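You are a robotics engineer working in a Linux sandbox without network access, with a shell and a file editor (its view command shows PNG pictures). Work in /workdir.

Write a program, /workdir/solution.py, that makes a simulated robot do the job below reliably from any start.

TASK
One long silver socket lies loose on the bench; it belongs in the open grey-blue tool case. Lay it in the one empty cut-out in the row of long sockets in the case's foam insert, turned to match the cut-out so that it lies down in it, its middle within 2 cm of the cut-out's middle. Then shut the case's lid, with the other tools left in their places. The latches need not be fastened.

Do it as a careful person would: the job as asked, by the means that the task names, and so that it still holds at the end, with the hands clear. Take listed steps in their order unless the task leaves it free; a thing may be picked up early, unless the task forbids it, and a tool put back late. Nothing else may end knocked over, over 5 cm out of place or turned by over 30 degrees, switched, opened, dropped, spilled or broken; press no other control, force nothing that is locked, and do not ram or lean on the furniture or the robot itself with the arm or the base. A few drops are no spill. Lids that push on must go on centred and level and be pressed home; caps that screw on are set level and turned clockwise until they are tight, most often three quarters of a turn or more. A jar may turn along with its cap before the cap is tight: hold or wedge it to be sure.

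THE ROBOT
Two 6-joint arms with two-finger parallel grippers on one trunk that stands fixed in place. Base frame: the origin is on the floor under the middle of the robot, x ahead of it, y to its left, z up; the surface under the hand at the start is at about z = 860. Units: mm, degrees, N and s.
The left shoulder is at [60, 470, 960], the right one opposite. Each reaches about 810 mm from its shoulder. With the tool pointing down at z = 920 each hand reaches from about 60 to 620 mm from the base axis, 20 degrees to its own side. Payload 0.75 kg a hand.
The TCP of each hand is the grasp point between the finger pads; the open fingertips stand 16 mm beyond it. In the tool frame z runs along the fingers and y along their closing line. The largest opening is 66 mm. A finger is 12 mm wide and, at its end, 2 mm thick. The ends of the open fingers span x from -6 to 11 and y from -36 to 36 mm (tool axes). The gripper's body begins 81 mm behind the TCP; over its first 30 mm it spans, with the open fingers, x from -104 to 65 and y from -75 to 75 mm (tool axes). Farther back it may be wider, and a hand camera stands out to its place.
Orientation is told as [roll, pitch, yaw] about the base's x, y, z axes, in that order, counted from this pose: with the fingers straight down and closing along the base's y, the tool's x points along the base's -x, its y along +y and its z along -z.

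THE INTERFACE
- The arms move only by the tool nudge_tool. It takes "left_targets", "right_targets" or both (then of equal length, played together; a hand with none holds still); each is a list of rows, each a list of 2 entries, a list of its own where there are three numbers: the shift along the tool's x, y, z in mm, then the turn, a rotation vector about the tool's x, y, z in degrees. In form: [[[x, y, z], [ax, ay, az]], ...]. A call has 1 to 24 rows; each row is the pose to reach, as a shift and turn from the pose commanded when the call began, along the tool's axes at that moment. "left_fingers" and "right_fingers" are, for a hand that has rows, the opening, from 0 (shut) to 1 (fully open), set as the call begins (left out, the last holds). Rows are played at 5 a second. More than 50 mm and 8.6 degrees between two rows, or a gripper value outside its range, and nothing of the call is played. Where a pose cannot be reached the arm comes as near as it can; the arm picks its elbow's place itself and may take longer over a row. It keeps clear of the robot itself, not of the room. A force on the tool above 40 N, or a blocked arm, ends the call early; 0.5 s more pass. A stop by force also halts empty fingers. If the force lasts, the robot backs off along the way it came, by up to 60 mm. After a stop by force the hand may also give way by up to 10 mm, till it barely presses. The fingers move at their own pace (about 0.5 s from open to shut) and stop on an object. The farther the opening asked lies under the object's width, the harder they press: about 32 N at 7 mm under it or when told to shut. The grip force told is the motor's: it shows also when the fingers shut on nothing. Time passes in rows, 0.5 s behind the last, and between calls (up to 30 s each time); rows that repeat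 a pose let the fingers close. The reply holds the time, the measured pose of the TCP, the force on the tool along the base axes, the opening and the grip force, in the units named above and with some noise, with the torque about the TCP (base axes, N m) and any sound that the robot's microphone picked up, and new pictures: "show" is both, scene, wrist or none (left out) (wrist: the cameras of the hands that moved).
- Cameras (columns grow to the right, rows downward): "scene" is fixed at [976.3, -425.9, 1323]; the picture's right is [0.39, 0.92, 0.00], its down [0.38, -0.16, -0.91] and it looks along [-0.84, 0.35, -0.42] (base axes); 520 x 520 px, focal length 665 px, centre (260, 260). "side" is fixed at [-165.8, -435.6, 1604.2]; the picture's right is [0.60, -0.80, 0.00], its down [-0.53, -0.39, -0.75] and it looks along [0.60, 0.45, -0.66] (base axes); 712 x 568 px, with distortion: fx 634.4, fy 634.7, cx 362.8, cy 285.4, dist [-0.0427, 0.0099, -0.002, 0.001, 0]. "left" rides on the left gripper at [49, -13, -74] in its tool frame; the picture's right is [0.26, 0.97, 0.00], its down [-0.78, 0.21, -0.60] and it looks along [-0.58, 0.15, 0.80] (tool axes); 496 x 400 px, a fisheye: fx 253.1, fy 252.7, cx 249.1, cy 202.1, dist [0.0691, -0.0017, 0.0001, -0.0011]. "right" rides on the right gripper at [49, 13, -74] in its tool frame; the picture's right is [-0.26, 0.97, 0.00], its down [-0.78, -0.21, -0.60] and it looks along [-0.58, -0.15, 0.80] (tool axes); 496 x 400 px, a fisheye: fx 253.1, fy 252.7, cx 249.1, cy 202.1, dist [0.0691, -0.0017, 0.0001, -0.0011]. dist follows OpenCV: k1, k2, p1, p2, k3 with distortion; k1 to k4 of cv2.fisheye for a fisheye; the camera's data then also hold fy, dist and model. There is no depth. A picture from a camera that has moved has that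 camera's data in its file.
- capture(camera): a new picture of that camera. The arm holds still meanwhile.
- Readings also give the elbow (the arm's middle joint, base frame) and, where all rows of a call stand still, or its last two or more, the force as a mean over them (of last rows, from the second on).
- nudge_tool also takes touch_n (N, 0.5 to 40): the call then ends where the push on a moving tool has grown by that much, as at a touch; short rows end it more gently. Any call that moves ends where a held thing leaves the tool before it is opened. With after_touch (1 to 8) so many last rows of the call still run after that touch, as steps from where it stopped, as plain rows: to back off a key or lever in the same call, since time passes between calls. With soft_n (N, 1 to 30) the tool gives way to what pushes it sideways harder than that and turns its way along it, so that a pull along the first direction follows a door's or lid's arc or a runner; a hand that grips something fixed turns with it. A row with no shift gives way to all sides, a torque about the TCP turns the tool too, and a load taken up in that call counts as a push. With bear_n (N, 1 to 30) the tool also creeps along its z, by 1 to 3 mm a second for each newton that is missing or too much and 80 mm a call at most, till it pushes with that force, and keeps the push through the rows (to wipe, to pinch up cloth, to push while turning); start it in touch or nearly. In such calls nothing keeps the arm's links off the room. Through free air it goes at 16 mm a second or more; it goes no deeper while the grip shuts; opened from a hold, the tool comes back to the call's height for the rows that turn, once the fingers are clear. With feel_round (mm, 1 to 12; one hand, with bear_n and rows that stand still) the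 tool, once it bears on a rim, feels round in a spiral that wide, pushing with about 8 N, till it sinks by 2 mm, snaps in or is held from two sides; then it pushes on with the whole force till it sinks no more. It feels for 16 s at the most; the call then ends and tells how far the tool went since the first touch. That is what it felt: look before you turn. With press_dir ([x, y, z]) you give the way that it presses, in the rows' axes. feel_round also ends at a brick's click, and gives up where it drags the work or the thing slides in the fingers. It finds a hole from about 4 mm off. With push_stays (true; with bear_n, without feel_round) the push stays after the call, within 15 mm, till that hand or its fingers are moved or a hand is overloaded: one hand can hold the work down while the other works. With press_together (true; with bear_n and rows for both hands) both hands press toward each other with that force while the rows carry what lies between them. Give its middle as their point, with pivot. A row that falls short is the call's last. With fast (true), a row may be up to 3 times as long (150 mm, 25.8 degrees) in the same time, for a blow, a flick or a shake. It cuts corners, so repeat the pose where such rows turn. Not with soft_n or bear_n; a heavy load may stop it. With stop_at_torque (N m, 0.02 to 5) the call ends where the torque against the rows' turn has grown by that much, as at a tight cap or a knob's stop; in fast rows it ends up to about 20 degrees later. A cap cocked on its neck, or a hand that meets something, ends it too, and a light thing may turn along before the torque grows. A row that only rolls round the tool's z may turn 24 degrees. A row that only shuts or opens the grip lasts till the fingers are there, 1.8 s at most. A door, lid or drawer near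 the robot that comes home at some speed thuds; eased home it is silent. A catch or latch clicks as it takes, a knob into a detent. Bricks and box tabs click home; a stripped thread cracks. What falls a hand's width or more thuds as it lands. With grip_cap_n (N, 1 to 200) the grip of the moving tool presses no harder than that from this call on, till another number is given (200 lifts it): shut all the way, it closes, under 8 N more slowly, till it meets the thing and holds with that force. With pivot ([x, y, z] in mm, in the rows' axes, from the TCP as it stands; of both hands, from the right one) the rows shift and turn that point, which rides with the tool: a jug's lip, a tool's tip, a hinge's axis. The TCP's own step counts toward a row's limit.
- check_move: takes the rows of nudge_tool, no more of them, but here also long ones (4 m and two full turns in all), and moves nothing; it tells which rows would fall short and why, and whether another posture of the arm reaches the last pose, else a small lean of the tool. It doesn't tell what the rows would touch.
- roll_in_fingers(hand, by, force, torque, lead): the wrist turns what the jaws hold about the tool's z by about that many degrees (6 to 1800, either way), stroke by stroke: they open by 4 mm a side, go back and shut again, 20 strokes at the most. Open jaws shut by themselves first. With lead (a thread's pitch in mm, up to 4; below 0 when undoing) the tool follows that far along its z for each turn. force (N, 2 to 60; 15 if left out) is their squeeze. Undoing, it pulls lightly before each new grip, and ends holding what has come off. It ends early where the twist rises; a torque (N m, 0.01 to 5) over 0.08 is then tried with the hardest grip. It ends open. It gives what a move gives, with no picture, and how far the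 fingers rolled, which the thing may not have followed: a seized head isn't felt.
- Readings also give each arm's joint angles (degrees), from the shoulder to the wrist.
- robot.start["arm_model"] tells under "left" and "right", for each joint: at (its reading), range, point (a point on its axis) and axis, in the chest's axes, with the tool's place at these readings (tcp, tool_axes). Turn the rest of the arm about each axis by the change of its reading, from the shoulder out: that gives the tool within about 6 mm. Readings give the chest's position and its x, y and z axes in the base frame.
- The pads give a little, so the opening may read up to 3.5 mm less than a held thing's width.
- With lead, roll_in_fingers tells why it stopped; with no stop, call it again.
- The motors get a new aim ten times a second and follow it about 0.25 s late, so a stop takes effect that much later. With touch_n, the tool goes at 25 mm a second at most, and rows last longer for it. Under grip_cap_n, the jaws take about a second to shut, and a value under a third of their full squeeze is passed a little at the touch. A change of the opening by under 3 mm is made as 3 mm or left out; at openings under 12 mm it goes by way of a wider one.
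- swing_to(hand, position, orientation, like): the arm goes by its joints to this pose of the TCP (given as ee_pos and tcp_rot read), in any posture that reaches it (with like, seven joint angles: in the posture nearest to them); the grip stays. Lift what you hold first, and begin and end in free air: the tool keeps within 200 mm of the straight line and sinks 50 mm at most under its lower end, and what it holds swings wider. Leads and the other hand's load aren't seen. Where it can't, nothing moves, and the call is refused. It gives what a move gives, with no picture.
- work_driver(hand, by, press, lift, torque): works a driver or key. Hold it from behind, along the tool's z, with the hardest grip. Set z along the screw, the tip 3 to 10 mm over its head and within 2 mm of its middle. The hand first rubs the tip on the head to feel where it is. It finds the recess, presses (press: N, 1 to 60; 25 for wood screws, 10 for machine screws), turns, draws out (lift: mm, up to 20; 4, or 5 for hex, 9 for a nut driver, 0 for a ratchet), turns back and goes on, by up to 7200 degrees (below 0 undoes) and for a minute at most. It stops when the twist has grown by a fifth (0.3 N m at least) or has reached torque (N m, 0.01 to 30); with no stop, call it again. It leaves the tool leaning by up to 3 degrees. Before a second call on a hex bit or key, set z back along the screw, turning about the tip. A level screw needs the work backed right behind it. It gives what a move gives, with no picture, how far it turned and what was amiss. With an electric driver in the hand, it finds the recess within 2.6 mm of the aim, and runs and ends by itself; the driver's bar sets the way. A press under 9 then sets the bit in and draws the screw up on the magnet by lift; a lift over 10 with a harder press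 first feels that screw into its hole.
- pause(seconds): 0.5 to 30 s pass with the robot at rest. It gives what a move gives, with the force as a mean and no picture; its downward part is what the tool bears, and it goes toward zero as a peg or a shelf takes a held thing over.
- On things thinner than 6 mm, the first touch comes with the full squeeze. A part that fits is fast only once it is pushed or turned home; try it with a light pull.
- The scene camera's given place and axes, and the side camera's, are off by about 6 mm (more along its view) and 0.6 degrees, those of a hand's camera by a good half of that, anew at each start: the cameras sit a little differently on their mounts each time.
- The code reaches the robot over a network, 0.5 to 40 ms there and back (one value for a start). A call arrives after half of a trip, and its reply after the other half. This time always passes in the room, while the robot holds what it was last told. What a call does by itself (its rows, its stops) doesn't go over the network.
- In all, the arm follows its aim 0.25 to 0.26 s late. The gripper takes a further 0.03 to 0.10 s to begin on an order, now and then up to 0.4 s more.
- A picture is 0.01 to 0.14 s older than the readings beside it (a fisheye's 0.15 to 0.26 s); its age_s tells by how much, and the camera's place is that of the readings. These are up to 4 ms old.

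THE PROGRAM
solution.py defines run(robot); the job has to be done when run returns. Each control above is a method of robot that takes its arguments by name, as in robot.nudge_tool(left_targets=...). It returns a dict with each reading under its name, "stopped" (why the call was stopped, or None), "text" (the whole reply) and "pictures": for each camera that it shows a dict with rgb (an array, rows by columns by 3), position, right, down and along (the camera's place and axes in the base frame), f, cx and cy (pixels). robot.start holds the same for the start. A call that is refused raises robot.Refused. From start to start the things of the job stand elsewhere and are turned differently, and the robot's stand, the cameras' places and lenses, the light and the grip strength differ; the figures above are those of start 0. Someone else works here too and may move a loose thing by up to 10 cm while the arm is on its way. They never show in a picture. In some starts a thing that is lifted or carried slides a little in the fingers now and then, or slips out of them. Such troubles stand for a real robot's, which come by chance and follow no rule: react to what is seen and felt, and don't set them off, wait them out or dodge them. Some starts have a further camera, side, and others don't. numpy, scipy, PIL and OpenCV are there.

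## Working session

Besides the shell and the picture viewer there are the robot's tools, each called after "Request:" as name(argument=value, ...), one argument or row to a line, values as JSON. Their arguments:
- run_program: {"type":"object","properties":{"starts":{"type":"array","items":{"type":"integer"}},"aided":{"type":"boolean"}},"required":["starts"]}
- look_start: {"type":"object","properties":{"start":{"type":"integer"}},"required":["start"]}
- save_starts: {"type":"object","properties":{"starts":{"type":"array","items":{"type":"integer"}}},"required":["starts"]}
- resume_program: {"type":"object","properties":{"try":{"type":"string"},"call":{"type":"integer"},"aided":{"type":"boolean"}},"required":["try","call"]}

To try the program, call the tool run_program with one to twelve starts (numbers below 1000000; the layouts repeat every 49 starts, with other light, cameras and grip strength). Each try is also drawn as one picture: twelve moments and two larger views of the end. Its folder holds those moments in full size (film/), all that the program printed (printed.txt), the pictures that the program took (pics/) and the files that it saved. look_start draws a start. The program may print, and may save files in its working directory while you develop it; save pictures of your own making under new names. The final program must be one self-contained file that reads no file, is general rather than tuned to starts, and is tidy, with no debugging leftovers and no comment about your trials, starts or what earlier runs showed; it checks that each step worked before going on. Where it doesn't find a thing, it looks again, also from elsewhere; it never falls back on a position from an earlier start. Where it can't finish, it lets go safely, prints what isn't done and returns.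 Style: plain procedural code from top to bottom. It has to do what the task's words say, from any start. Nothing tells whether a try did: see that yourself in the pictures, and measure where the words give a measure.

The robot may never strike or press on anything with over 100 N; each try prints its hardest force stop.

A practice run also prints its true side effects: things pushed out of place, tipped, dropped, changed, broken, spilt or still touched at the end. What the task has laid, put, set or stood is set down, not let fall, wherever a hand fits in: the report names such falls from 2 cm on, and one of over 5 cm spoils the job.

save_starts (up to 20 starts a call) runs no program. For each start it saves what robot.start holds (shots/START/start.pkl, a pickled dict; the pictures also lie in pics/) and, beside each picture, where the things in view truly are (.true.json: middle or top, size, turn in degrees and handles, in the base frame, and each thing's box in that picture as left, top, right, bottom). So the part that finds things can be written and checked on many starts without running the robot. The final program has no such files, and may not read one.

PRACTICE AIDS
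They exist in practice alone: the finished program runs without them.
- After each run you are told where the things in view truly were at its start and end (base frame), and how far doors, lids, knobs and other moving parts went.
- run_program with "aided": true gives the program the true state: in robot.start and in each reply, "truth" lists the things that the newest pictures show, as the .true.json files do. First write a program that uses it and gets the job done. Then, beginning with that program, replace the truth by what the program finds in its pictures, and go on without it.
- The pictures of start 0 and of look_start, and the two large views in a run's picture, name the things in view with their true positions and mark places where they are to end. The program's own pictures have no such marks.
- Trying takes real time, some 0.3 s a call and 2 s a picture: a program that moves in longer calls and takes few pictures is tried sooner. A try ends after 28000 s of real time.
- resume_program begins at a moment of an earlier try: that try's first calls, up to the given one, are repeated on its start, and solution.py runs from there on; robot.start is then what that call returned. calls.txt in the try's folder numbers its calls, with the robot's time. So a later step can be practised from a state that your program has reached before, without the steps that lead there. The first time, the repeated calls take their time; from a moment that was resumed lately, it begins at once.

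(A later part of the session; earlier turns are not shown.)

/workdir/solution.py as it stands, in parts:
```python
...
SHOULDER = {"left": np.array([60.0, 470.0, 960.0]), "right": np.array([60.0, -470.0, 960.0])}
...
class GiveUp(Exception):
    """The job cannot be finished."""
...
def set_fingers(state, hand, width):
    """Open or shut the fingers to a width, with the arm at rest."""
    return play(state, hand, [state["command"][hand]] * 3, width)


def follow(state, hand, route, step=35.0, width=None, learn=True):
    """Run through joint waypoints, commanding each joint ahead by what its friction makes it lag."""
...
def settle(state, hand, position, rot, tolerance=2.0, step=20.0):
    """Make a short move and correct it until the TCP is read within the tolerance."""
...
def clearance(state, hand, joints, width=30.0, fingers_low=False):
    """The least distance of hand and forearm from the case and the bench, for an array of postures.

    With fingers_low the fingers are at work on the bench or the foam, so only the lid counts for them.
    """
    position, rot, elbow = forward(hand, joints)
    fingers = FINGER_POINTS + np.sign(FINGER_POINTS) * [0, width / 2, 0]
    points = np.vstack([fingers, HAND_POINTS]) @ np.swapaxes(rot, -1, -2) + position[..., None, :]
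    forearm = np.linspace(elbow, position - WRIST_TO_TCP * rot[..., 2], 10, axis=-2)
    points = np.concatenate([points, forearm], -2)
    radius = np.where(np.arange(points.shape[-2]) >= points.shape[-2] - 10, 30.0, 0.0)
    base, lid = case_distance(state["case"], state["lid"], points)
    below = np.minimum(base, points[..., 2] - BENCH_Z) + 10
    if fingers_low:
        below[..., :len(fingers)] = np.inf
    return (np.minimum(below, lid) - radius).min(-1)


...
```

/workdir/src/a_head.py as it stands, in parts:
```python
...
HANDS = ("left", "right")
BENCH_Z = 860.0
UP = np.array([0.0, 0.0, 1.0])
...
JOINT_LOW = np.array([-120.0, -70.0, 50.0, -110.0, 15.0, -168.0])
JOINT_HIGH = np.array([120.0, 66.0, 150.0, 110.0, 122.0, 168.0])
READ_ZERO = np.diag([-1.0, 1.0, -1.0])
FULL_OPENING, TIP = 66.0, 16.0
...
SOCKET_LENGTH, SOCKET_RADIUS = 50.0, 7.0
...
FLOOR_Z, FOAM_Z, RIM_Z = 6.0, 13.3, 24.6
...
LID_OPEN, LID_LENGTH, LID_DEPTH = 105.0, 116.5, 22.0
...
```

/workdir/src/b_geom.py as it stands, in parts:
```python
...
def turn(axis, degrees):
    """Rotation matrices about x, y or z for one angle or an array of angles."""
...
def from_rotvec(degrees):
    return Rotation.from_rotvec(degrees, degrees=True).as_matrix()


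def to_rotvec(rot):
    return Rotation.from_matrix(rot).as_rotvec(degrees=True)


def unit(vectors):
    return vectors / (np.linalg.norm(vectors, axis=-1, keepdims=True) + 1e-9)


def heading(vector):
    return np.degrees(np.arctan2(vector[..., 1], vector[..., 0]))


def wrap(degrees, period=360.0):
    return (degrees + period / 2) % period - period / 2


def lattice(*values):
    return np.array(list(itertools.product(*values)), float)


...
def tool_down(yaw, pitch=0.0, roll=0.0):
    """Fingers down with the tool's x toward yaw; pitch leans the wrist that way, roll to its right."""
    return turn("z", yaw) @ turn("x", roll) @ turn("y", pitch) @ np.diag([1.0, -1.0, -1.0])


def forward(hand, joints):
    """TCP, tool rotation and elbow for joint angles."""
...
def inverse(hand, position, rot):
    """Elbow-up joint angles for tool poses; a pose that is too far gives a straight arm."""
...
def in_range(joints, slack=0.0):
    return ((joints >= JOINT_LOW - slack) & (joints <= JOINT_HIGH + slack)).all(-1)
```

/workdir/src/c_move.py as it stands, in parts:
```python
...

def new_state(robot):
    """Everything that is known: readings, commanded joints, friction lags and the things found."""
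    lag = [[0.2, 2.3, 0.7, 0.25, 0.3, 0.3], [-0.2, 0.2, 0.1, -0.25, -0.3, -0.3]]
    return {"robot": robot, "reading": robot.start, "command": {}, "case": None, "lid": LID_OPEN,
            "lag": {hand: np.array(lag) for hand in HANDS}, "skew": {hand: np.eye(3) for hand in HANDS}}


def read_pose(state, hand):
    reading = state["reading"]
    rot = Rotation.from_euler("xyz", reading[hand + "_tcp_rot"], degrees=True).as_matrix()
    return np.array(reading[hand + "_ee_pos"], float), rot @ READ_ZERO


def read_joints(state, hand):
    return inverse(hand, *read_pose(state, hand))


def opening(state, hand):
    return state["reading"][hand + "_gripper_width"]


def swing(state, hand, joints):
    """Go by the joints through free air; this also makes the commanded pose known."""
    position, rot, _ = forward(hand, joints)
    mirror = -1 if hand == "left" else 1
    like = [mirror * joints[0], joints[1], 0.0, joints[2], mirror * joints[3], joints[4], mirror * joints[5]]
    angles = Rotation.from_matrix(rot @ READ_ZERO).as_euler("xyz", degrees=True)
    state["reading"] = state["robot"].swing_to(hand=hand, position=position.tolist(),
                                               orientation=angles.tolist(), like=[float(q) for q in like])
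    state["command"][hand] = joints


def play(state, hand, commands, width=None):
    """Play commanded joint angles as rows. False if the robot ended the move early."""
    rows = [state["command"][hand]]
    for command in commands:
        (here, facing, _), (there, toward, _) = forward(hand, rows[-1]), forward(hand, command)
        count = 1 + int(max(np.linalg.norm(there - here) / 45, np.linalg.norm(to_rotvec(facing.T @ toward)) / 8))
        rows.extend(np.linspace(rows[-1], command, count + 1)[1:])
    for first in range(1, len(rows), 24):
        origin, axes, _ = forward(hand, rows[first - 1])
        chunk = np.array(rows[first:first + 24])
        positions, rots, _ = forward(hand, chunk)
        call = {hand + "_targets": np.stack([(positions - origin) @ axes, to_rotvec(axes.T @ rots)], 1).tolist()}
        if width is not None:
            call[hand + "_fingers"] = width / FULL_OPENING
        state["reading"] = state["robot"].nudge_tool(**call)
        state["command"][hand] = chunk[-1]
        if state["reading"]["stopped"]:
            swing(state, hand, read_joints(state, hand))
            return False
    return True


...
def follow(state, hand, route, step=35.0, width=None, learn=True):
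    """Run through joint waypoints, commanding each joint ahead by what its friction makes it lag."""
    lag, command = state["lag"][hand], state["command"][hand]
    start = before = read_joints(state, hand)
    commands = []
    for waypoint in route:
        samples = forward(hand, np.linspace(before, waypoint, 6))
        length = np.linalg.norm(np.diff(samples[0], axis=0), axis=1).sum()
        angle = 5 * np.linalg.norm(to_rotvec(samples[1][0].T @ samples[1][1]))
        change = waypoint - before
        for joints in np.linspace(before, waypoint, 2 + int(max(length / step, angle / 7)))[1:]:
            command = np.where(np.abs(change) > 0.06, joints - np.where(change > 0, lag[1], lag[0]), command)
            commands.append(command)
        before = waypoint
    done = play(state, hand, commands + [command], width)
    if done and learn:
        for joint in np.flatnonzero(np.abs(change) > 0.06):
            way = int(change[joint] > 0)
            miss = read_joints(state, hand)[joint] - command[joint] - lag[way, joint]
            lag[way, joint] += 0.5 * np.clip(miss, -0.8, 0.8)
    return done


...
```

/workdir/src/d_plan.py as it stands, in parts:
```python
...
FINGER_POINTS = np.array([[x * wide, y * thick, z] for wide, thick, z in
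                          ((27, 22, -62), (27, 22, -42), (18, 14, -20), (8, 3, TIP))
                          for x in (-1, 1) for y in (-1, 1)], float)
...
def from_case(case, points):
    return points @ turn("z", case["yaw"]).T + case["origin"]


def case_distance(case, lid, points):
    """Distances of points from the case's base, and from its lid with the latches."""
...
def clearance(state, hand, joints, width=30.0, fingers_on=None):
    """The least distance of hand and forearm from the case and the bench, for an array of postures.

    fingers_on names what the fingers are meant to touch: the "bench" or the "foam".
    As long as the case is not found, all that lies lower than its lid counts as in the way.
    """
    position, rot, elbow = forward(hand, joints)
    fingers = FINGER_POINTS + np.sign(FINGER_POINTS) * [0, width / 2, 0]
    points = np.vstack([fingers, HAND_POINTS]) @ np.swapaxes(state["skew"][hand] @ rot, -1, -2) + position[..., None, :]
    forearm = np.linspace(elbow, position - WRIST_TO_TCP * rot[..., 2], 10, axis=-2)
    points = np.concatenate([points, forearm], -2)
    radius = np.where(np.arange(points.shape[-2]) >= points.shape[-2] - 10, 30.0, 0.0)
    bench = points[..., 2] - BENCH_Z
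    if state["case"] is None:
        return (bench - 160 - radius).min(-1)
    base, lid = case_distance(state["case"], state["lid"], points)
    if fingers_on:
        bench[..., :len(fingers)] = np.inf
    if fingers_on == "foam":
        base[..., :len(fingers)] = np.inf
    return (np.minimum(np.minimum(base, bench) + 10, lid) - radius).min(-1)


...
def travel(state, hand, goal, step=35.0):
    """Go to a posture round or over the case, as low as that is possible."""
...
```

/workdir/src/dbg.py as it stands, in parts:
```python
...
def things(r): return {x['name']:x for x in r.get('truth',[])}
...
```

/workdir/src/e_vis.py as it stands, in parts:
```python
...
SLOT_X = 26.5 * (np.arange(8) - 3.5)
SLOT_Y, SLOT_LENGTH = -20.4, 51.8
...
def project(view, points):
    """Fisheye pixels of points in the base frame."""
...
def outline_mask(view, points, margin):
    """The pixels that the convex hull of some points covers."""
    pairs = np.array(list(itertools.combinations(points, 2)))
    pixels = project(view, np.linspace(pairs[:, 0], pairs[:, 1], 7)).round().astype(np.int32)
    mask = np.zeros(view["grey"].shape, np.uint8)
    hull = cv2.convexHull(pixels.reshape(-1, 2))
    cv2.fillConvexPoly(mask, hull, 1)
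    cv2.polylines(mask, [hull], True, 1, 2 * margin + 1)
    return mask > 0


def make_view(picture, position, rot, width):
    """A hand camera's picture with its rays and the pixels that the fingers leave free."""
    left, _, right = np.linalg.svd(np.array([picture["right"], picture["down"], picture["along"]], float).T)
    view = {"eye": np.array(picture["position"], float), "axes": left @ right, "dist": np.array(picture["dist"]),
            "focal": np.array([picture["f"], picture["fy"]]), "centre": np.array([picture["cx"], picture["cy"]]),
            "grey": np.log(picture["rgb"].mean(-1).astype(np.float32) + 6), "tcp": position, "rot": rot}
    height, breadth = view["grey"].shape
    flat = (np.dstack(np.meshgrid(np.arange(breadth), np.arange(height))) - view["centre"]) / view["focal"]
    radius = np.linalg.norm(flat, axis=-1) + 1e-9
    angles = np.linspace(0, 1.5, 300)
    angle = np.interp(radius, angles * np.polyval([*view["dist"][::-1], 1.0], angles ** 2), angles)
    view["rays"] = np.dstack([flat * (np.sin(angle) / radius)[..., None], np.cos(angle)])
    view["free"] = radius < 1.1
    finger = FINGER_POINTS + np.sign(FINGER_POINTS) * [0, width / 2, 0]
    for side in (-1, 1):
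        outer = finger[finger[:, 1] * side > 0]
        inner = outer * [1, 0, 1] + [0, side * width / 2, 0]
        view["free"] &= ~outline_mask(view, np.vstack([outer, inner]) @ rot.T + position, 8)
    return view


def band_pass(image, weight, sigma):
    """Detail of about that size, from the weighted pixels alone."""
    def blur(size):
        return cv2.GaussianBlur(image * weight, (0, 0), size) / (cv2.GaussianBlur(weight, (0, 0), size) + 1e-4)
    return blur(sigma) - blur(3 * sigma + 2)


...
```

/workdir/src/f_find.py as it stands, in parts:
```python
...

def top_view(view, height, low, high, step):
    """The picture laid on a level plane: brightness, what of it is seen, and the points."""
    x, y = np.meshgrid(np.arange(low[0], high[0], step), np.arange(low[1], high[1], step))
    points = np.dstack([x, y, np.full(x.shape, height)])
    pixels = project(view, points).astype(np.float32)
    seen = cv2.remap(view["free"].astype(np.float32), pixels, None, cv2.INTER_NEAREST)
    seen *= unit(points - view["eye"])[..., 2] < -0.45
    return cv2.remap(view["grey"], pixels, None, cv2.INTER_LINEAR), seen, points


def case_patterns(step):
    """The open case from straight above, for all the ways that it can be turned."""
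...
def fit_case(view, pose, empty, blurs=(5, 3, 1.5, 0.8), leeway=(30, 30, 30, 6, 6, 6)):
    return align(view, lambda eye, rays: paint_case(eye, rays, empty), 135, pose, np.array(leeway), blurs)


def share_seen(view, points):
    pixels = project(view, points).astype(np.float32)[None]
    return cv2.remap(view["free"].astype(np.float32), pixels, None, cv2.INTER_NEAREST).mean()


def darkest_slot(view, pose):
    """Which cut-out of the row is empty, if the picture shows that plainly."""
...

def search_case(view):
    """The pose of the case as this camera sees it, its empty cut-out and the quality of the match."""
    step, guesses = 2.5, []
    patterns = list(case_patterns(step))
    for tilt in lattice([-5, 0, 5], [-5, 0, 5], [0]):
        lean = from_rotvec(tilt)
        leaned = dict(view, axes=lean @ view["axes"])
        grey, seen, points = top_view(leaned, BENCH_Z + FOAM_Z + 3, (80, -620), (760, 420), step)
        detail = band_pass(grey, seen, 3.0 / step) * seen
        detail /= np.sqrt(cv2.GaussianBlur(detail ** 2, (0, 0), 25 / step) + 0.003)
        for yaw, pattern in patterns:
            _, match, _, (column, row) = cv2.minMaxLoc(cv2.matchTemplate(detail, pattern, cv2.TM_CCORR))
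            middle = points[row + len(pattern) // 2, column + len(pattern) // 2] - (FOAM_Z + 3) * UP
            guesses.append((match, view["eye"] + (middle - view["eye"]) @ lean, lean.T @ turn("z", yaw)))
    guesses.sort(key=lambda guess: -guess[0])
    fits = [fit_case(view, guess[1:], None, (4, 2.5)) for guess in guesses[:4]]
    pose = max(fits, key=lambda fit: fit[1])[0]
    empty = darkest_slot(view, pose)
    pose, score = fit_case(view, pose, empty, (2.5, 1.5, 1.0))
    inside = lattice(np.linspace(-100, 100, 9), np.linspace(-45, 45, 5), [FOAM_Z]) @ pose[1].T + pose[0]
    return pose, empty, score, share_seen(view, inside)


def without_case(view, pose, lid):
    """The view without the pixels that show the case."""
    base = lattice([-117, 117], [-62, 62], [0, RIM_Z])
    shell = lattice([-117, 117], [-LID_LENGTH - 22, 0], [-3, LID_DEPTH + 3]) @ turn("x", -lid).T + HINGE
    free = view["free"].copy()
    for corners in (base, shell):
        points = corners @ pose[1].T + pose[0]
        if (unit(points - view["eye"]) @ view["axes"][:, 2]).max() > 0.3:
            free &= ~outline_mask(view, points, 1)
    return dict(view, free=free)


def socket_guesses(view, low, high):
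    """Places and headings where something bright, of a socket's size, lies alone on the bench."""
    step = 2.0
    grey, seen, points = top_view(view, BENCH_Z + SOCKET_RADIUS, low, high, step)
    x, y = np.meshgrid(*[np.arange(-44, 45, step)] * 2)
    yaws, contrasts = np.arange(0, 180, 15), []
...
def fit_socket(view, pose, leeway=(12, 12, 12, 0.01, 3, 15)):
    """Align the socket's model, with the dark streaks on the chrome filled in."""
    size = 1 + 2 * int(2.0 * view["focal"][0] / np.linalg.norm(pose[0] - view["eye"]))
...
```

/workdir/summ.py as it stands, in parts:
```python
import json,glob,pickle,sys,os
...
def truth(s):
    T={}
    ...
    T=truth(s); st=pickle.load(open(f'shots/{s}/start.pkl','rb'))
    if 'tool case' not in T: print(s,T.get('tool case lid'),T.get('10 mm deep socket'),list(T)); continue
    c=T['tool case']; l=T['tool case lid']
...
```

```bash
cd /workdir && mkdir -p old && cp -r src old/src1 && python - <<'E'
s=open('src/c_move.py').read()
a=s.index('def new_state'); b=s.index('def play')
s=s[:a]+'''def new_state(robot):
    """Everything that is known about the robot and the things.

    belief holds, for each arm, the errors of its six joint readings and of its camera's place, and then
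    the x, y and yaw of the case; doubt is the covariance. lag is how far friction leaves each joint
    above its command after a move down, and after a move up.
    """
    spread = [1.0, 1.0, 1.0, 2.5, 2.5, 2.5, 3.0, 3.0, 5.0] * 2 + [1000.0] * 3
    lag = [[0.2, 2.3, 0.7, 0.25, 0.3, 0.3], [-0.2, 0.2, 0.1, -0.25, -0.3, -0.3]]
    return {"robot": robot, "reading": robot.start, "belief": np.zeros(21), "doubt": np.diag(np.square(spread)),
            "command": {}, "lag": {hand: np.array(lag) for hand in HANDS}, "lens": {},
            "looked": {hand: [] for hand in HANDS}, "sightings": {hand: 0 for hand in HANDS},
            "case": None, "empty": None, "lid": LID_OPEN, "edge": None}


def arm_errors(belief, hand):
    first = 9 * HANDS.index(hand)
    return belief[first:first + 6], belief[first + 6:first + 9]


def reported_pose(state, hand):
    reading = state["reading"]
    rot = Rotation.from_euler("xyz", reading[hand + "_tcp_rot"], degrees=True).as_matrix()
    return np.array(reading[hand + "_ee_pos"], float), rot @ READ_ZERO


def read_joints(state, hand):
    return inverse(hand, *reported_pose(state, hand)) + arm_errors(state["belief"], hand)[0]


def read_pose(state, hand):
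    return forward(hand, read_joints(state, hand))[:2]


def opening(state, hand):
    return state["reading"][hand + "_gripper_width"]


def swing(state, hand, joints):
    """Go by the joints through free air; this also makes the commanded pose known."""
    joints = joints - arm_errors(state["belief"], hand)[0]
    position, rot, _ = forward(hand, joints)
    mirror = -1 if hand == "left" else 1
    like = [mirror * joints[0], joints[1], 0.0, joints[2], mirror * joints[3], joints[4], mirror * joints[5]]
    angles = Rotation.from_matrix(rot @ READ_ZERO).as_euler("xyz", degrees=True)
    state["reading"] = state["robot"].swing_to(hand=hand, position=position.tolist(),
                                               orientation=angles.tolist(), like=[float(q) for q in like])
    state["command"][hand] = joints


'''+s[b:]
s=s.replace('''    lag, command = state["lag"][hand], state["command"][hand]
    start = before = read_joints(state, hand)
''','''    lag, command = state["lag"][hand], state["command"][hand]
    error = arm_errors(state["belief"], hand)[0]
    before = read_joints(state, hand)
''').replace("joints - np.where(change > 0, lag[1], lag[0]), command)","joints - error - np.where(change > 0, lag[1], lag[0]), command)")
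s=s.replace("miss = read_joints(state, hand)[joint] - command[joint] - lag[way, joint]","miss = (read_joints(state, hand) - error - command - lag[way])[joint]")
open('src/c_move.py','w').write(s)
s=open('src/d_plan.py').read()
s=s.replace('np.swapaxes(state["skew"][hand] @ rot, -1, -2)','np.swapaxes(rot, -1, -2)')
open('src/d_plan.py','w').write(s)
s=open('src/e_vis.py').read()
a=s.index('def make_view'); b=s.index('def band_pass')
s=s[:a]+'''def make_lens(picture, position, rot):
    """A hand camera in its tool's frame, with the ray of each pixel."""
    left, _, right = np.linalg.svd(np.array([picture["right"], picture["down"], picture["along"]], float).T)
    lens = {"eye": (np.array(picture["position"]) - position) @ rot, "axes": rot.T @ left @ right,
            "focal": np.array([picture["f"], picture["fy"]]), "centre": np.array([picture["cx"], picture["cy"]]),
            "dist": np.array(picture["dist"])}
    height, breadth = picture["rgb"].shape[:2]
    flat = (np.dstack(np.meshgrid(np.arange(breadth), np.arange(height))) - lens["centre"]) / lens["focal"]
    radius = np.linalg.norm(flat, axis=-1) + 1e-9
    angles = np.linspace(0, 1.5, 300)
    angle = np.interp(radius, angles * np.polyval([*lens["dist"][::-1], 1.0], angles ** 2), angles)
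    return dict(lens, rays=np.dstack([flat * (np.sin(angle) / radius)[..., None], np.cos(angle)]), free=radius < 1.1)


def between_fingers(lens, width, margin):
    """The pixels that the fingers leave free."""
    free, fingers = lens["free"].copy(), FINGER_POINTS + np.sign(FINGER_POINTS) * [0, width / 2, 0]
    for side in (-1, 1):
        outer = fingers[fingers[:, 1] * side > 0]
        free &= ~outline_mask(lens, np.vstack([outer, outer * [1, 0, 1] + [0, side * width / 2, 0]]), margin)
    return free


def camera_pose(state, belief, hand, reported):
    """Where a hand's camera is at these joint readings, given a belief about the errors."""
    lens, (joint_error, mount_error) = state["lens"][hand], arm_errors(belief, hand)
    position, rot, _ = forward(hand, reported + joint_error)
    return position + rot @ (lens["eye"] + lens["axes"] @ mount_error), rot @ lens["axes"]


def look(state, hand):
    """A new picture of the hand's camera, as log brightness, with the camera's pose."""
    rgb = state["robot"].capture(camera=hand)["pictures"][hand]["rgb"]
    lens, reported = state["lens"][hand], inverse(hand, *reported_pose(state, hand))
    eye, axes = camera_pose(state, state["belief"], hand, reported)
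    return dict(lens, hand=hand, reported=reported, eye=eye, axes=axes, rgb=rgb,
                free=between_fingers(lens, opening(state, hand), 8), grey=np.log(rgb.mean(-1).astype(np.float32) + 6))


'''+s[b:]
s=s.replace('np.zeros(view["grey"].shape, np.uint8)','np.zeros(view["free"].shape, np.uint8)')
open('src/e_vis.py','w').write(s)

s=open('src/f_find.py').read()
s=s.replace('''def share_seen(view, points):
    pixels = project(view, points).astype(np.float32)[None]
    return cv2.remap(view["free"].astype(np.float32), pixels, None, cv2.INTER_NEAREST).mean()
''','''def share_seen(view, points):
    """The share of each set of points that falls on free pixels."""
    column, row = np.moveaxis(project(view, points).round().astype(int) + 1, -1, 0)
    free = np.pad(view["free"], 1)
    return free[np.clip(row, 0, free.shape[0] - 1), np.clip(column, 0, free.shape[1] - 1)].mean(-1)
''')
a=s.index('def search_case'); b=s.index('def without_case')
s=s[:a]+'''def search_case(view):
    """The best match for the case in a picture, wherever it may lie."""
    step, guesses = 2.5, []
    patterns = list(case_patterns(step))
    for tilt in lattice([-5, 0, 5], [-5, 0, 5], [0]):
        lean = from_rotvec(tilt)
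        leaned = dict(view, axes=lean @ view["axes"])
        grey, seen, points = top_view(leaned, BENCH_Z + FOAM_Z + 3, (80, -620), (760, 420), step)
        detail = band_pass(grey, seen, 3.0 / step) * seen
        detail /= np.sqrt(cv2.GaussianBlur(detail ** 2, (0, 0), 25 / step) + 0.003)
        for yaw, pattern in patterns:
            _, match, _, (column, row) = cv2.minMaxLoc(cv2.matchTemplate(detail, pattern, cv2.TM_CCORR))
            middle = points[row + len(pattern) // 2, column + len(pattern) // 2] - (FOAM_Z + 3) * UP
            guesses.append((match, view["eye"] + (middle - view["eye"]) @ lean, lean.T @ turn("z", yaw)))
    guesses.sort(key=lambda guess: -guess[0])
    return max((fit_case(view, guess[1:], None, (4, 2.5)) for guess in guesses[:4]), key=lambda fit: fit[1])[0]


def learn_from_case(state, view, pose, noise):
    """Correct the belief about the arm and the case by one sighting, as a Kalman filter does."""
    origin, rot = (pose[0] - view["eye"]) @ view["axes"], view["axes"].T @ pose[1]

    def misfit(belief):
        eye, axes = camera_pose(state, belief, view["hand"], view["reported"])
        return np.r_[eye + axes @ origin - [*belief[18:20], BENCH_Z], to_rotvec(axes @ rot @ turn("z", -belief[20]))]

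    belief, doubt = state["belief"], state["doubt"]
    for moved in (state["case"] is None, True):
        if moved:
            belief[18:] = *pose[0][:2], heading(pose[1][:, 0])
        doubt[18:, 18:] += np.eye(3) * (1e5 if moved else 0.1)
        error = misfit(belief)
        slope = np.stack([(misfit(belief + 0.01 * axis) - error) / 0.01 for axis in np.eye(21)], 1)
        weight = np.linalg.inv(slope @ doubt @ slope.T + np.diag(np.square(noise * np.array([2, 2, 2, 0.6, 0.6, 0.3]))))
        if moved or error @ weight @ error < 40:
            break
    gain = doubt @ slope.T @ weight
    belief -= gain @ error
    doubt -= gain @ slope @ doubt
    state["case"] = {"origin": np.array([*belief[18:20], BENCH_Z]), "yaw": belief[20]}
    state["sightings"][view["hand"]] += 1
    view["eye"], view["axes"] = camera_pose(state, belief, view["hand"], view["reported"])


def case_pose(state):
    return state["case"]["origin"], turn("z", state["case"]["yaw"])


def sight_case(state, view):
    """Find the open case in a picture and learn from it; True if it shows well enough."""
    for known in ([True, False] if state["case"] else [False]):
        pose = fit_case(view, case_pose(state), state["empty"], (8, 5, 3))[0] if known else search_case(view)
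        empty = darkest_slot(view, pose) if state["empty"] is None else state["empty"]
        pose, score = fit_case(view, pose, empty, (2.5, 1.5, 1.0))
        share = share_seen(view, FOAM_POINTS @ pose[1].T + pose[0])
        debug("sight", view["hand"], known, empty, round(score, 2), round(share, 2), pose[0], to_rotvec(pose[1]))
        if score > 0.6 and share > 0.4:
            state["empty"] = empty
            learn_from_case(state, view, pose, max(1.0, np.linalg.norm(pose[0] - view["eye"]) / 280) / share)
            return True
    return False


'''+s[b:]
s=s.replace('''def top_view(''','''FOAM_POINTS = lattice(np.linspace(-100, 100, 9), np.linspace(-45, 45, 4), [FOAM_Z])


def top_view(''',1)
s+='''

def front_edge(view):
    """The x of the bench's near edge, if the picture shows it: the farthest long line across the robot's front."""
    step = 2.0
    grey, seen, points = top_view(view, BENCH_Z, (140, view["eye"][1] - 260), (400, view["eye"][1] + 260), step)
    seen = cv2.erode(seen, np.ones((7, 7), np.uint8))
    slope = np.abs(np.gradient(cv2.GaussianBlur(grey, (0, 0), 1.5), axis=1))
    lines = cv2.dilate(np.minimum(slope, 0.1), np.ones((1, 3), np.uint8)) * seen
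    strength = np.where(seen.sum(0) > 150 / step, lines.sum(0) / (seen.sum(0) + 1e-6), 0)
    debug("edge", round(float(strength.max()), 3), points[0, np.argmax(strength), 0])
    if strength.max() < 0.05:
        return None
    return points[0, np.flatnonzero(strength > 0.8 * strength.max())[-1], 0]
'''
open('src/f_find.py','w').write(s)
E
cat > src/g_choose.py <<'E'
# ---------------------------------------------------------------- choosing where to look and how to grip

GRIP_DEPTH, HEEL = 11.0, 10
PITCHES = np.arange(-45, 46, 5)
SIDE_OPENING = 36.0


def viewpoints(state, hand, points, distance):
    """Postures from which the hand's camera sees the points, the best first.

    A view from above is preferred, and one that differs from those that this hand has had.
    """
    lens = state["lens"][hand]
    free = cv2.erode(between_fingers(lens, FULL_OPENING, 8).astype(np.uint8), np.ones((25, 25), np.uint8), borderValue=0)
    rots = tool_down(*lattice(range(-180, 180, 15), range(-40, 51, 10), range(-45, 46, 15)).T)
    aim = rots @ unit(np.array([-0.14, 0.0, 1.0]))
    eyes = points.mean(0) - distance * aim
    positions = eyes - rots @ lens["eye"]
    joints = inverse(hand, positions, rots)
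    usable = in_range(joints, -4)
    rots, aim, eyes, positions, joints = [values[usable] for values in (rots, aim, eyes, positions, joints)]
    share = share_seen(dict(lens, free=free > 0), (points - positions[:, None]) @ rots)
    if state["case"]:
        sight_lines = np.linspace(points + 15 * UP, eyes[:, None], 40, axis=-2)
        share *= (case_distance(state["case"], state["lid"], sight_lines)[1].min(-1) > 4).mean(-1)
    cost = 80 * (1 - share) + 0.6 * np.degrees(np.arccos(-aim[:, 2]))
    cost += 0.03 * np.abs(joints - read_joints(state, hand)).sum(-1)
    for earlier in state["looked"][hand][-3:]:
        cost += 0.5 * np.maximum(70 - np.linalg.norm(joints - earlier, axis=-1), 0)
    usable = (share > 0.5) & (aim[:, 2] < -0.6) & (clearance(state, hand, joints, FULL_OPENING) > 40)
    return joints[usable][np.argsort(cost[usable])]


def look_at(state, hand, points, distance):
    """Take the hand's camera to where it sees the points and look; None if there is no such place."""
    for joints in viewpoints(state, hand, points, distance)[:4]:
        if travel(state, hand, joints):
            state["looked"][hand].append(joints)
            return look(state, hand)
    return None


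def grip_options(state, hand, places, rolls, width, fingers_on):
    """The best tool rotation, and its cost, for each place (x, y, z, yaw of the tool's x) and each pitch."""
    places = np.reshape(places, (-1, 1, 1, 4))
    flip, roll = lattice([0, 180], rolls).T
    yaw, pitch, roll = np.broadcast_arrays(places[..., 3] + flip, PITCHES[:, None], roll)
    rot = tool_down(yaw, pitch, roll)
    cost = 0.2 * np.abs(pitch) + 0.5 * np.maximum(np.abs(pitch) - 25, 0) + 0.1 * roll ** 2
    for back in (GRIP_DEPTH, GRIP_DEPTH + 55):
        joints = inverse(hand, places[..., :3] - back * rot[..., 2], rot)
        margin = np.minimum(joints - JOINT_LOW, JOINT_HIGH - joints).min(-1)
        cost = np.where(margin > 1, cost + 0.8 * np.maximum(12 - margin, 0), np.inf)
        cost += 0.1 * np.maximum(80 - joints[..., 2], 0)
        possible = np.isfinite(cost)
        room = clearance(state, hand, joints[possible], width, fingers_on)
        cost[possible] += np.where(room > 10, np.maximum(30 - room, 0), np.inf)
    return cost.min(-1), np.take_along_axis(rot, np.argmin(cost, -1)[..., None, None, None], 2)[:, :, 0]


def slot_middle(state):
    """The middle of a socket that lies in the empty cut-out."""
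    return from_case(state["case"], np.array([SLOT_X[state["empty"]], SLOT_Y, FLOOR_Z + SOCKET_RADIUS]))


def relay_spots(state, middle):
    """Places and headings on the free bench where the socket could be set down, each with a cost."""
    near = min(middle[0], state["case"]["origin"][0]) if state["edge"] is None else state["edge"] + 55
    spots = lattice(near + np.array([0, 25, 55, 90]), np.arange(-200, 230, 30), [BENCH_Z + SOCKET_RADIUS], range(0, 180, 20))
    gap = np.minimum(*case_distance(state["case"], state["lid"], spots[:, :3]))
    cost = 0.03 * np.linalg.norm(spots[:, :3] - middle, axis=1) + 0.3 * np.maximum(near + 50 - spots[:, 0], 0)
    return spots[gap > 50], (cost + 0.3 * np.maximum(80 - gap, 0))[gap > 50]


def plan_move(state, socket):
    """The best way to move the socket on: into its cut-out, or to a spot from where that can be done.

    Gives the hand, whether it grips the ends, the tool's rotation at both places, and the spot, if any.
    """
    here = np.array([*socket[0], heading(socket[1][:, 0])])
    slot = [*slot_middle(state), state["case"]["yaw"] + 90]
    plans, takes, lays = [], {}, {}
    for hand in HANDS:
        lay_cost, lay = grip_options(state, hand, slot, (-15, -8, 0, 8, 15), 24, "foam")
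        lays[hand] = np.r_[lay_cost[0, HEEL // 5:], [np.inf] * (HEEL // 5)]
        take_cost, take = takes[hand] = grip_options(state, hand, here, (-10, 0, 10), SIDE_OPENING, "bench")
        pitch = np.argmin(take_cost[0] + lays[hand])
        plans.append({"cost": take_cost[0, pitch] + lays[hand][pitch], "hand": hand, "endwise": False, "spot": None,
                      "take": take[0, pitch], "leave": lay[0, pitch + HEEL // 5]})
    if min(plan["cost"] for plan in plans) > 35:
        spots, spot_cost = relay_spots(state, socket[0])
        sideways = {hand: grip_options(state, hand, spots, (-10, 0, 10), SIDE_OPENING, "bench") for hand in HANDS}
        onward = 25 + spot_cost + np.min([(sideways[hand][0] + lays[hand]).min(1) for hand in HANDS], 0)
        change = np.abs(PITCHES[:, None] - PITCHES)
        for hand, endwise in itertools.product(HANDS, (False, True)):
            (take_cost, take), (leave_cost, leave) = takes[hand], sideways[hand]
            if endwise:
                take_cost, take = grip_options(state, hand, here + [0, 0, 0, 90], [0], FULL_OPENING, "bench")
                leave_cost, leave = grip_options(state, hand, spots + [0, 0, 0, 90], [0], FULL_OPENING, "bench")
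            extra = 15 + 0.1 * change if endwise else np.where(change <= 5, change, np.inf)
            total = take_cost.T + extra + (leave_cost + onward[:, None])[:, None]
            spot, first, second = np.unravel_index(np.argmin(total), total.shape)
            plans.append({"cost": total.min(), "hand": hand, "endwise": endwise, "spot": spots[spot, :3],
                          "take": take[0, first], "leave": leave[spot, second]})
    return min(plans, key=lambda plan: plan["cost"])
E
cat >> dev.py <<'E'
def debug(*a): print(*a)
def ypr(R):
    a=Rotation.from_matrix(R@np.diag([1.,-1,-1])).as_euler('ZXY',degrees=True); return '%.0f,%.0f,%.0f'%(a[0],a[2],a[1])
E
cat > t9.py <<'E'
from dev import *
from summ import truth
class R: start=None
for s in map(int,sys.argv[1:]) if sys.argv[1:] else range(35):
    T=truth(s); T=T if isinstance(T,dict) else {x['name']:x for x in T}
    c=T.get('tool case',{'centre':[332,-163],'yaw':-101})
    st=new_state(R); st['case']={'origin':np.array([*c['centre'][:2],860.]),'yaw':c['yaw']}; st['empty']=3
    m=np.array(T['10 mm deep socket']['centre']); st['edge']=m[0]-110; y=0; out=f"{s} c{c['centre'][:2]} {c['yaw']:.0f} s{m[:2]}"; t=time.time()
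    for k in range(3):
        p=plan_move(st,(m,turn('z',y)))
        if p['spot'] is None:
            out+=f" => {p['hand'][0]} c{p['cost']:.0f} {ypr(p['take'])} > {ypr(p['leave'])} {'lid' if abs(wrap(heading(p['leave'][:,0])-c['yaw']-90))<45 else 'front'}"; break
        out+=f" -> {p['hand'][0]}{'E' if p['endwise'] else ''} c{p['cost']:.0f} {ypr(p['take'])} > {p['spot'][:2]} {ypr(p['leave'])}"
        m=p['spot']; y=float(ypr(p['leave']).split(',')[0])-90*p['endwise']
    print(out.replace('.0','').replace('.',''),'%.0fs'%(time.time()-t))
E
python t9.py 0 3 4 5 8 9 11 18 19 29 30
```

```text
0 c[397, -178] -20 s[335 100] => r c44 -0,-35,10 > 70,-25,0 lid 3s
3 c[395, -90] -13 s[335 100] -> lE c94 -90,-25,0 > [280 100] -70,-25,0 => r c25 20,-35,0 > 77,-25,0 lid 2s
4 c[371, -54] -19 s[335 150] => l c94 -0,0,-10 > 71,10,-15 lid 2s
5 c[394, -165] -46 s[335 200] -> l c50 -0,0,0 > [305  70] 60,0,0 => r c14 -120,15,0 > -136,25,0 front 2s
8 c[336, -188] -38 s[335 150] -> l c57 -0,0,0 > [305 100] 40,0,0 => r c23 40,-30,0 > 52,-20,8 lid 2s
9 c[473, -225] -31 s[385  50] => r c22 -0,-25,10 > 59,-15,0 lid 0s
11 c[422, -320] -28 s[385  50] => r c22 -0,-25,10 > 62,-15,0 lid 0s
18 c[470, -44] -25 s[385 100] -> l c100 180,35,0 > [330 100] -140,35,0 => r c16 40,-30,0 > 65,-20,0 lid 2s
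19 c[359, -80] -81 s[335 150] => l c32 -0,10,0 > -171,20,15 front 0s
29 c[401, -13] -33 s[385 150] -> lE c104 90,45,0 > [420 220] -150,0,0 => l c32 -60,-10,0 > 57,0,-15 lid 1s
30 c[327, -106] -81 s[335 150] => l c43 -0,10,0 > -171,20,15 front 2s
```

```bash
cd /workdir && cat > src/h_survey.py <<'E'
# ---------------------------------------------------------------- looking round

def park(state, hand):
    """The posture in which a hand waits on its own side."""
    return inverse(hand, np.array([300.0, 0.9 * SHOULDER[hand][1], 1130.0]), tool_down(180))


def use_hand(state, hand):
    """Take the other hand out of the way."""
    other = HANDS[1 - HANDS.index(hand)]
    if np.abs(read_joints(state, other) - park(state, other)).max() > 10 and not travel(state, other, park(state, other)):
        raise GiveUp("the %s arm cannot get out of the way" % other)


def patch(x, y, size):
    return lattice(x + np.array([-size, 0, size]), y + np.array([-size, 0, size]), [BENCH_Z])


def find_case(state):
    """Look over the bench until the case is seen."""
    for x, y in ((400, -200), (400, -40), (480, -300), (320, -300), (400, 100), (500, -100), (300, -50), (400, 280)):
        hand = "left" if y > 0 else "right"
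        use_hand(state, hand)
        view = look_at(state, hand, patch(x, y, 70), 380)
        if view and sight_case(state, view):
            return
    raise GiveUp("the open case was not found")


def study_case(state, hand):
    """Look at the case from several sides, which shows this arm's errors and the empty cut-out."""
    for distance in (330, 280, 240, 400, 300):
        points = from_case(state["case"], FOAM_POINTS)
        if state["sightings"][hand] >= 3 and state["empty"] is not None:
            return
        if len(viewpoints(state, hand, points, distance)):
            use_hand(state, hand)
            view = look_at(state, hand, points, distance)
            if view:
                sight_case(state, view)


def best_socket(state, view, guesses):
    """The best match for a loose socket among some guesses, or None."""
    fits = [fit_socket(view, guess) for guess in guesses]
    fits = [fit for fit in fits if fit[1] > 0.76 and case_distance(state["case"], state["lid"], fit[0][0])[0] > 0]
    debug("socket", view["hand"], [(round(fit[1], 2), fit[0][0], round(heading(fit[0][1][:, 0]))) for fit in fits])
    return max(fits, key=lambda fit: fit[1])[0] if fits else None


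def socket_near(state, view, socket):
    """The socket in a picture, if it lies near where it is expected."""
    view = without_case(view, case_pose(state), state["lid"])
    expected = socket[0], turn("z", heading(socket[1][:, 0]))
    guesses = socket_guesses(view, socket[0][:2] - 110, socket[0][:2] + 110)
    return best_socket(state, view, [expected] + [guess for guess in guesses[:4] if np.linalg.norm(guess[0] - socket[0]) < 70])


def find_socket(state, places):
    """Look over the bench for the loose socket, and confirm it by a second, closer look."""
    for x, y in places:
        hand = "left" if y > 0 else "right"
        use_hand(state, hand)
        view = look_at(state, hand, patch(x, y, 70), 330)
        if not view:
            continue
        view = without_case(view, case_pose(state), state["lid"])
        if state["edge"] is None and state["sightings"][hand] > 1:
            state["edge"] = front_edge(view)
        guess = best_socket(state, view, socket_guesses(view, ((state["edge"] or 220) - 45, y - 330), (640, y + 330)))
        view = guess and look_at(state, hand, patch(*guess[0][:2], 25), 220)
        socket = view and socket_near(state, view, guess)
        if socket:
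            return socket
    return None


E
cat > src/i_work.py <<'E'
# ---------------------------------------------------------------- moving the socket

def feel(state, hand, direction, farthest):
    """Move on in small steps until the TCP no longer follows; True at such a touch."""
    start, rot = read_pose(state, hand)
    gone = 0.0
    for aim in np.arange(3.0, farthest + 6, 3.0):
        follow(state, hand, [inverse(hand, start + aim * direction, rot)], learn=False)
        before, gone = gone, (read_pose(state, hand)[0] - start) @ direction
        debug("feel", aim, read_pose(state, hand)[0] - start, state["reading"][hand + "_ft_force"])
        if aim - gone > 4 and gone - before < 1.2:
            return True
    return False


def back_off(state, hand, distance):
    position, rot = read_pose(state, hand)
    return follow(state, hand, [inverse(hand, position - distance * rot[:, 2], rot)], 15.0)


def pick_up(state, plan, socket):
    """Grip the socket on the bench and lift it. Gives where it was last seen, and whether it is held."""
    hand, rot = plan["hand"], plan["take"]
    use_hand(state, hand)
    set_fingers(state, hand, FULL_OPENING if plan["endwise"] else SIDE_OPENING)
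    if not travel(state, hand, inverse(hand, socket[0] - (GRIP_DEPTH + 60) * rot[:, 2], rot)):
        return socket, False
    for back in (25, 2):
        seen = socket_near(state, look(state, hand), socket)
        if not seen:
            return None, False
        twist = wrap(heading(seen[1][:, 0]) - heading(socket[1][:, 0]), 180)
        if np.linalg.norm(seen[0] - socket[0]) > 35 or abs(twist) > 15:
            return seen, False
        socket, rot = seen, turn("z", twist) @ rot
        if not settle(state, hand, socket[0] - (GRIP_DEPTH + back) * rot[:, 2], rot, 1.5):
            return socket, False
    look(state, hand)
    if not feel(state, hand, -UP, 14):
        return socket, False
    look(state, hand)
    settle(state, hand, read_pose(state, hand)[0] + 2 * UP, rot, 0.8)
    debug("pick at", read_pose(state, hand)[0] - socket[0] + GRIP_DEPTH * rot[:, 2])
    look(state, hand)
    set_fingers(state, hand, 0)
    debug("width", opening(state, hand))
    look(state, hand)
    back_off(state, hand, 30)
    look(state, hand)
    return socket, True


E
cat > src/dbg.py <<'E'
import pickle
LOG=[]
np.set_printoptions(precision=1,suppress=True,linewidth=200)
def debug(*a): print(*a)
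def things(r): return {x['name']:x for x in r.get('truth',[])}
_look=look
def look(state,hand):
    v=_look(state,hand)
    LOG.append(dict(view={k:x for k,x in v.items() if k not in('rays','grey')},pose=read_pose(state,hand),width=opening(state,hand),belief=state['belief'].copy(),case=state['case'],lens={k:x for k,x in state['lens'][hand].items() if k!='rays'}))
    return v
def dsave(state): pickle.dump(dict(lens=state['lens'],log=LOG),open('log.pkl','wb'))
def ypr(R):
    a=Rotation.from_matrix(R@np.diag([1.,-1,-1])).as_euler('ZXY',degrees=True); return '%.0f,%.0f,%.0f'%(a[0],a[2],a[1])
E
cat > exp5.py <<'E'
def run(robot):
    state=new_state(robot)
    try:
        for hand in HANDS:
            state["lens"][hand]=make_lens(robot.start["pictures"][hand],*reported_pose(state,hand))
        for hand in HANDS: swing(state,hand,park(state,hand))
        find_case(state)
        for hand in HANDS[::-1]: study_case(state,hand)
        debug(state['belief'],state['sightings'])
        socket=find_socket(state,[(310,120),(420,120),(350,280)])
        plan=plan_move(state,socket); hand=plan['hand']
        debug(hand,plan['cost'],plan['spot'],ypr(plan['take']),ypr(plan['leave']),'edge',state['edge'])
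        socket,held=pick_up(state,plan,socket)
        if held:
            rot=plan['leave']; goal=slot_middle(state) if plan['spot'] is None else plan['spot']
            travel(state,hand,inverse(hand,goal-(GRIP_DEPTH+55)*rot[:,2],rot)); look(state,hand)
            settle(state,hand,goal-GRIP_DEPTH*rot[:,2]+25*UP,rot); look(state,hand)
            settle(state,hand,goal-GRIP_DEPTH*rot[:,2]+16*UP,rot); look(state,hand)
            feel(state,hand,-UP,20); look(state,hand)
            set_fingers(state,hand,22); look(state,hand)
            back_off(state,hand,30); look(state,hand)
    finally: dsave(state)
E
cat src/[a-z]_*.py src/dbg.py exp5.py > solution.py
```

```text
(no output)
```

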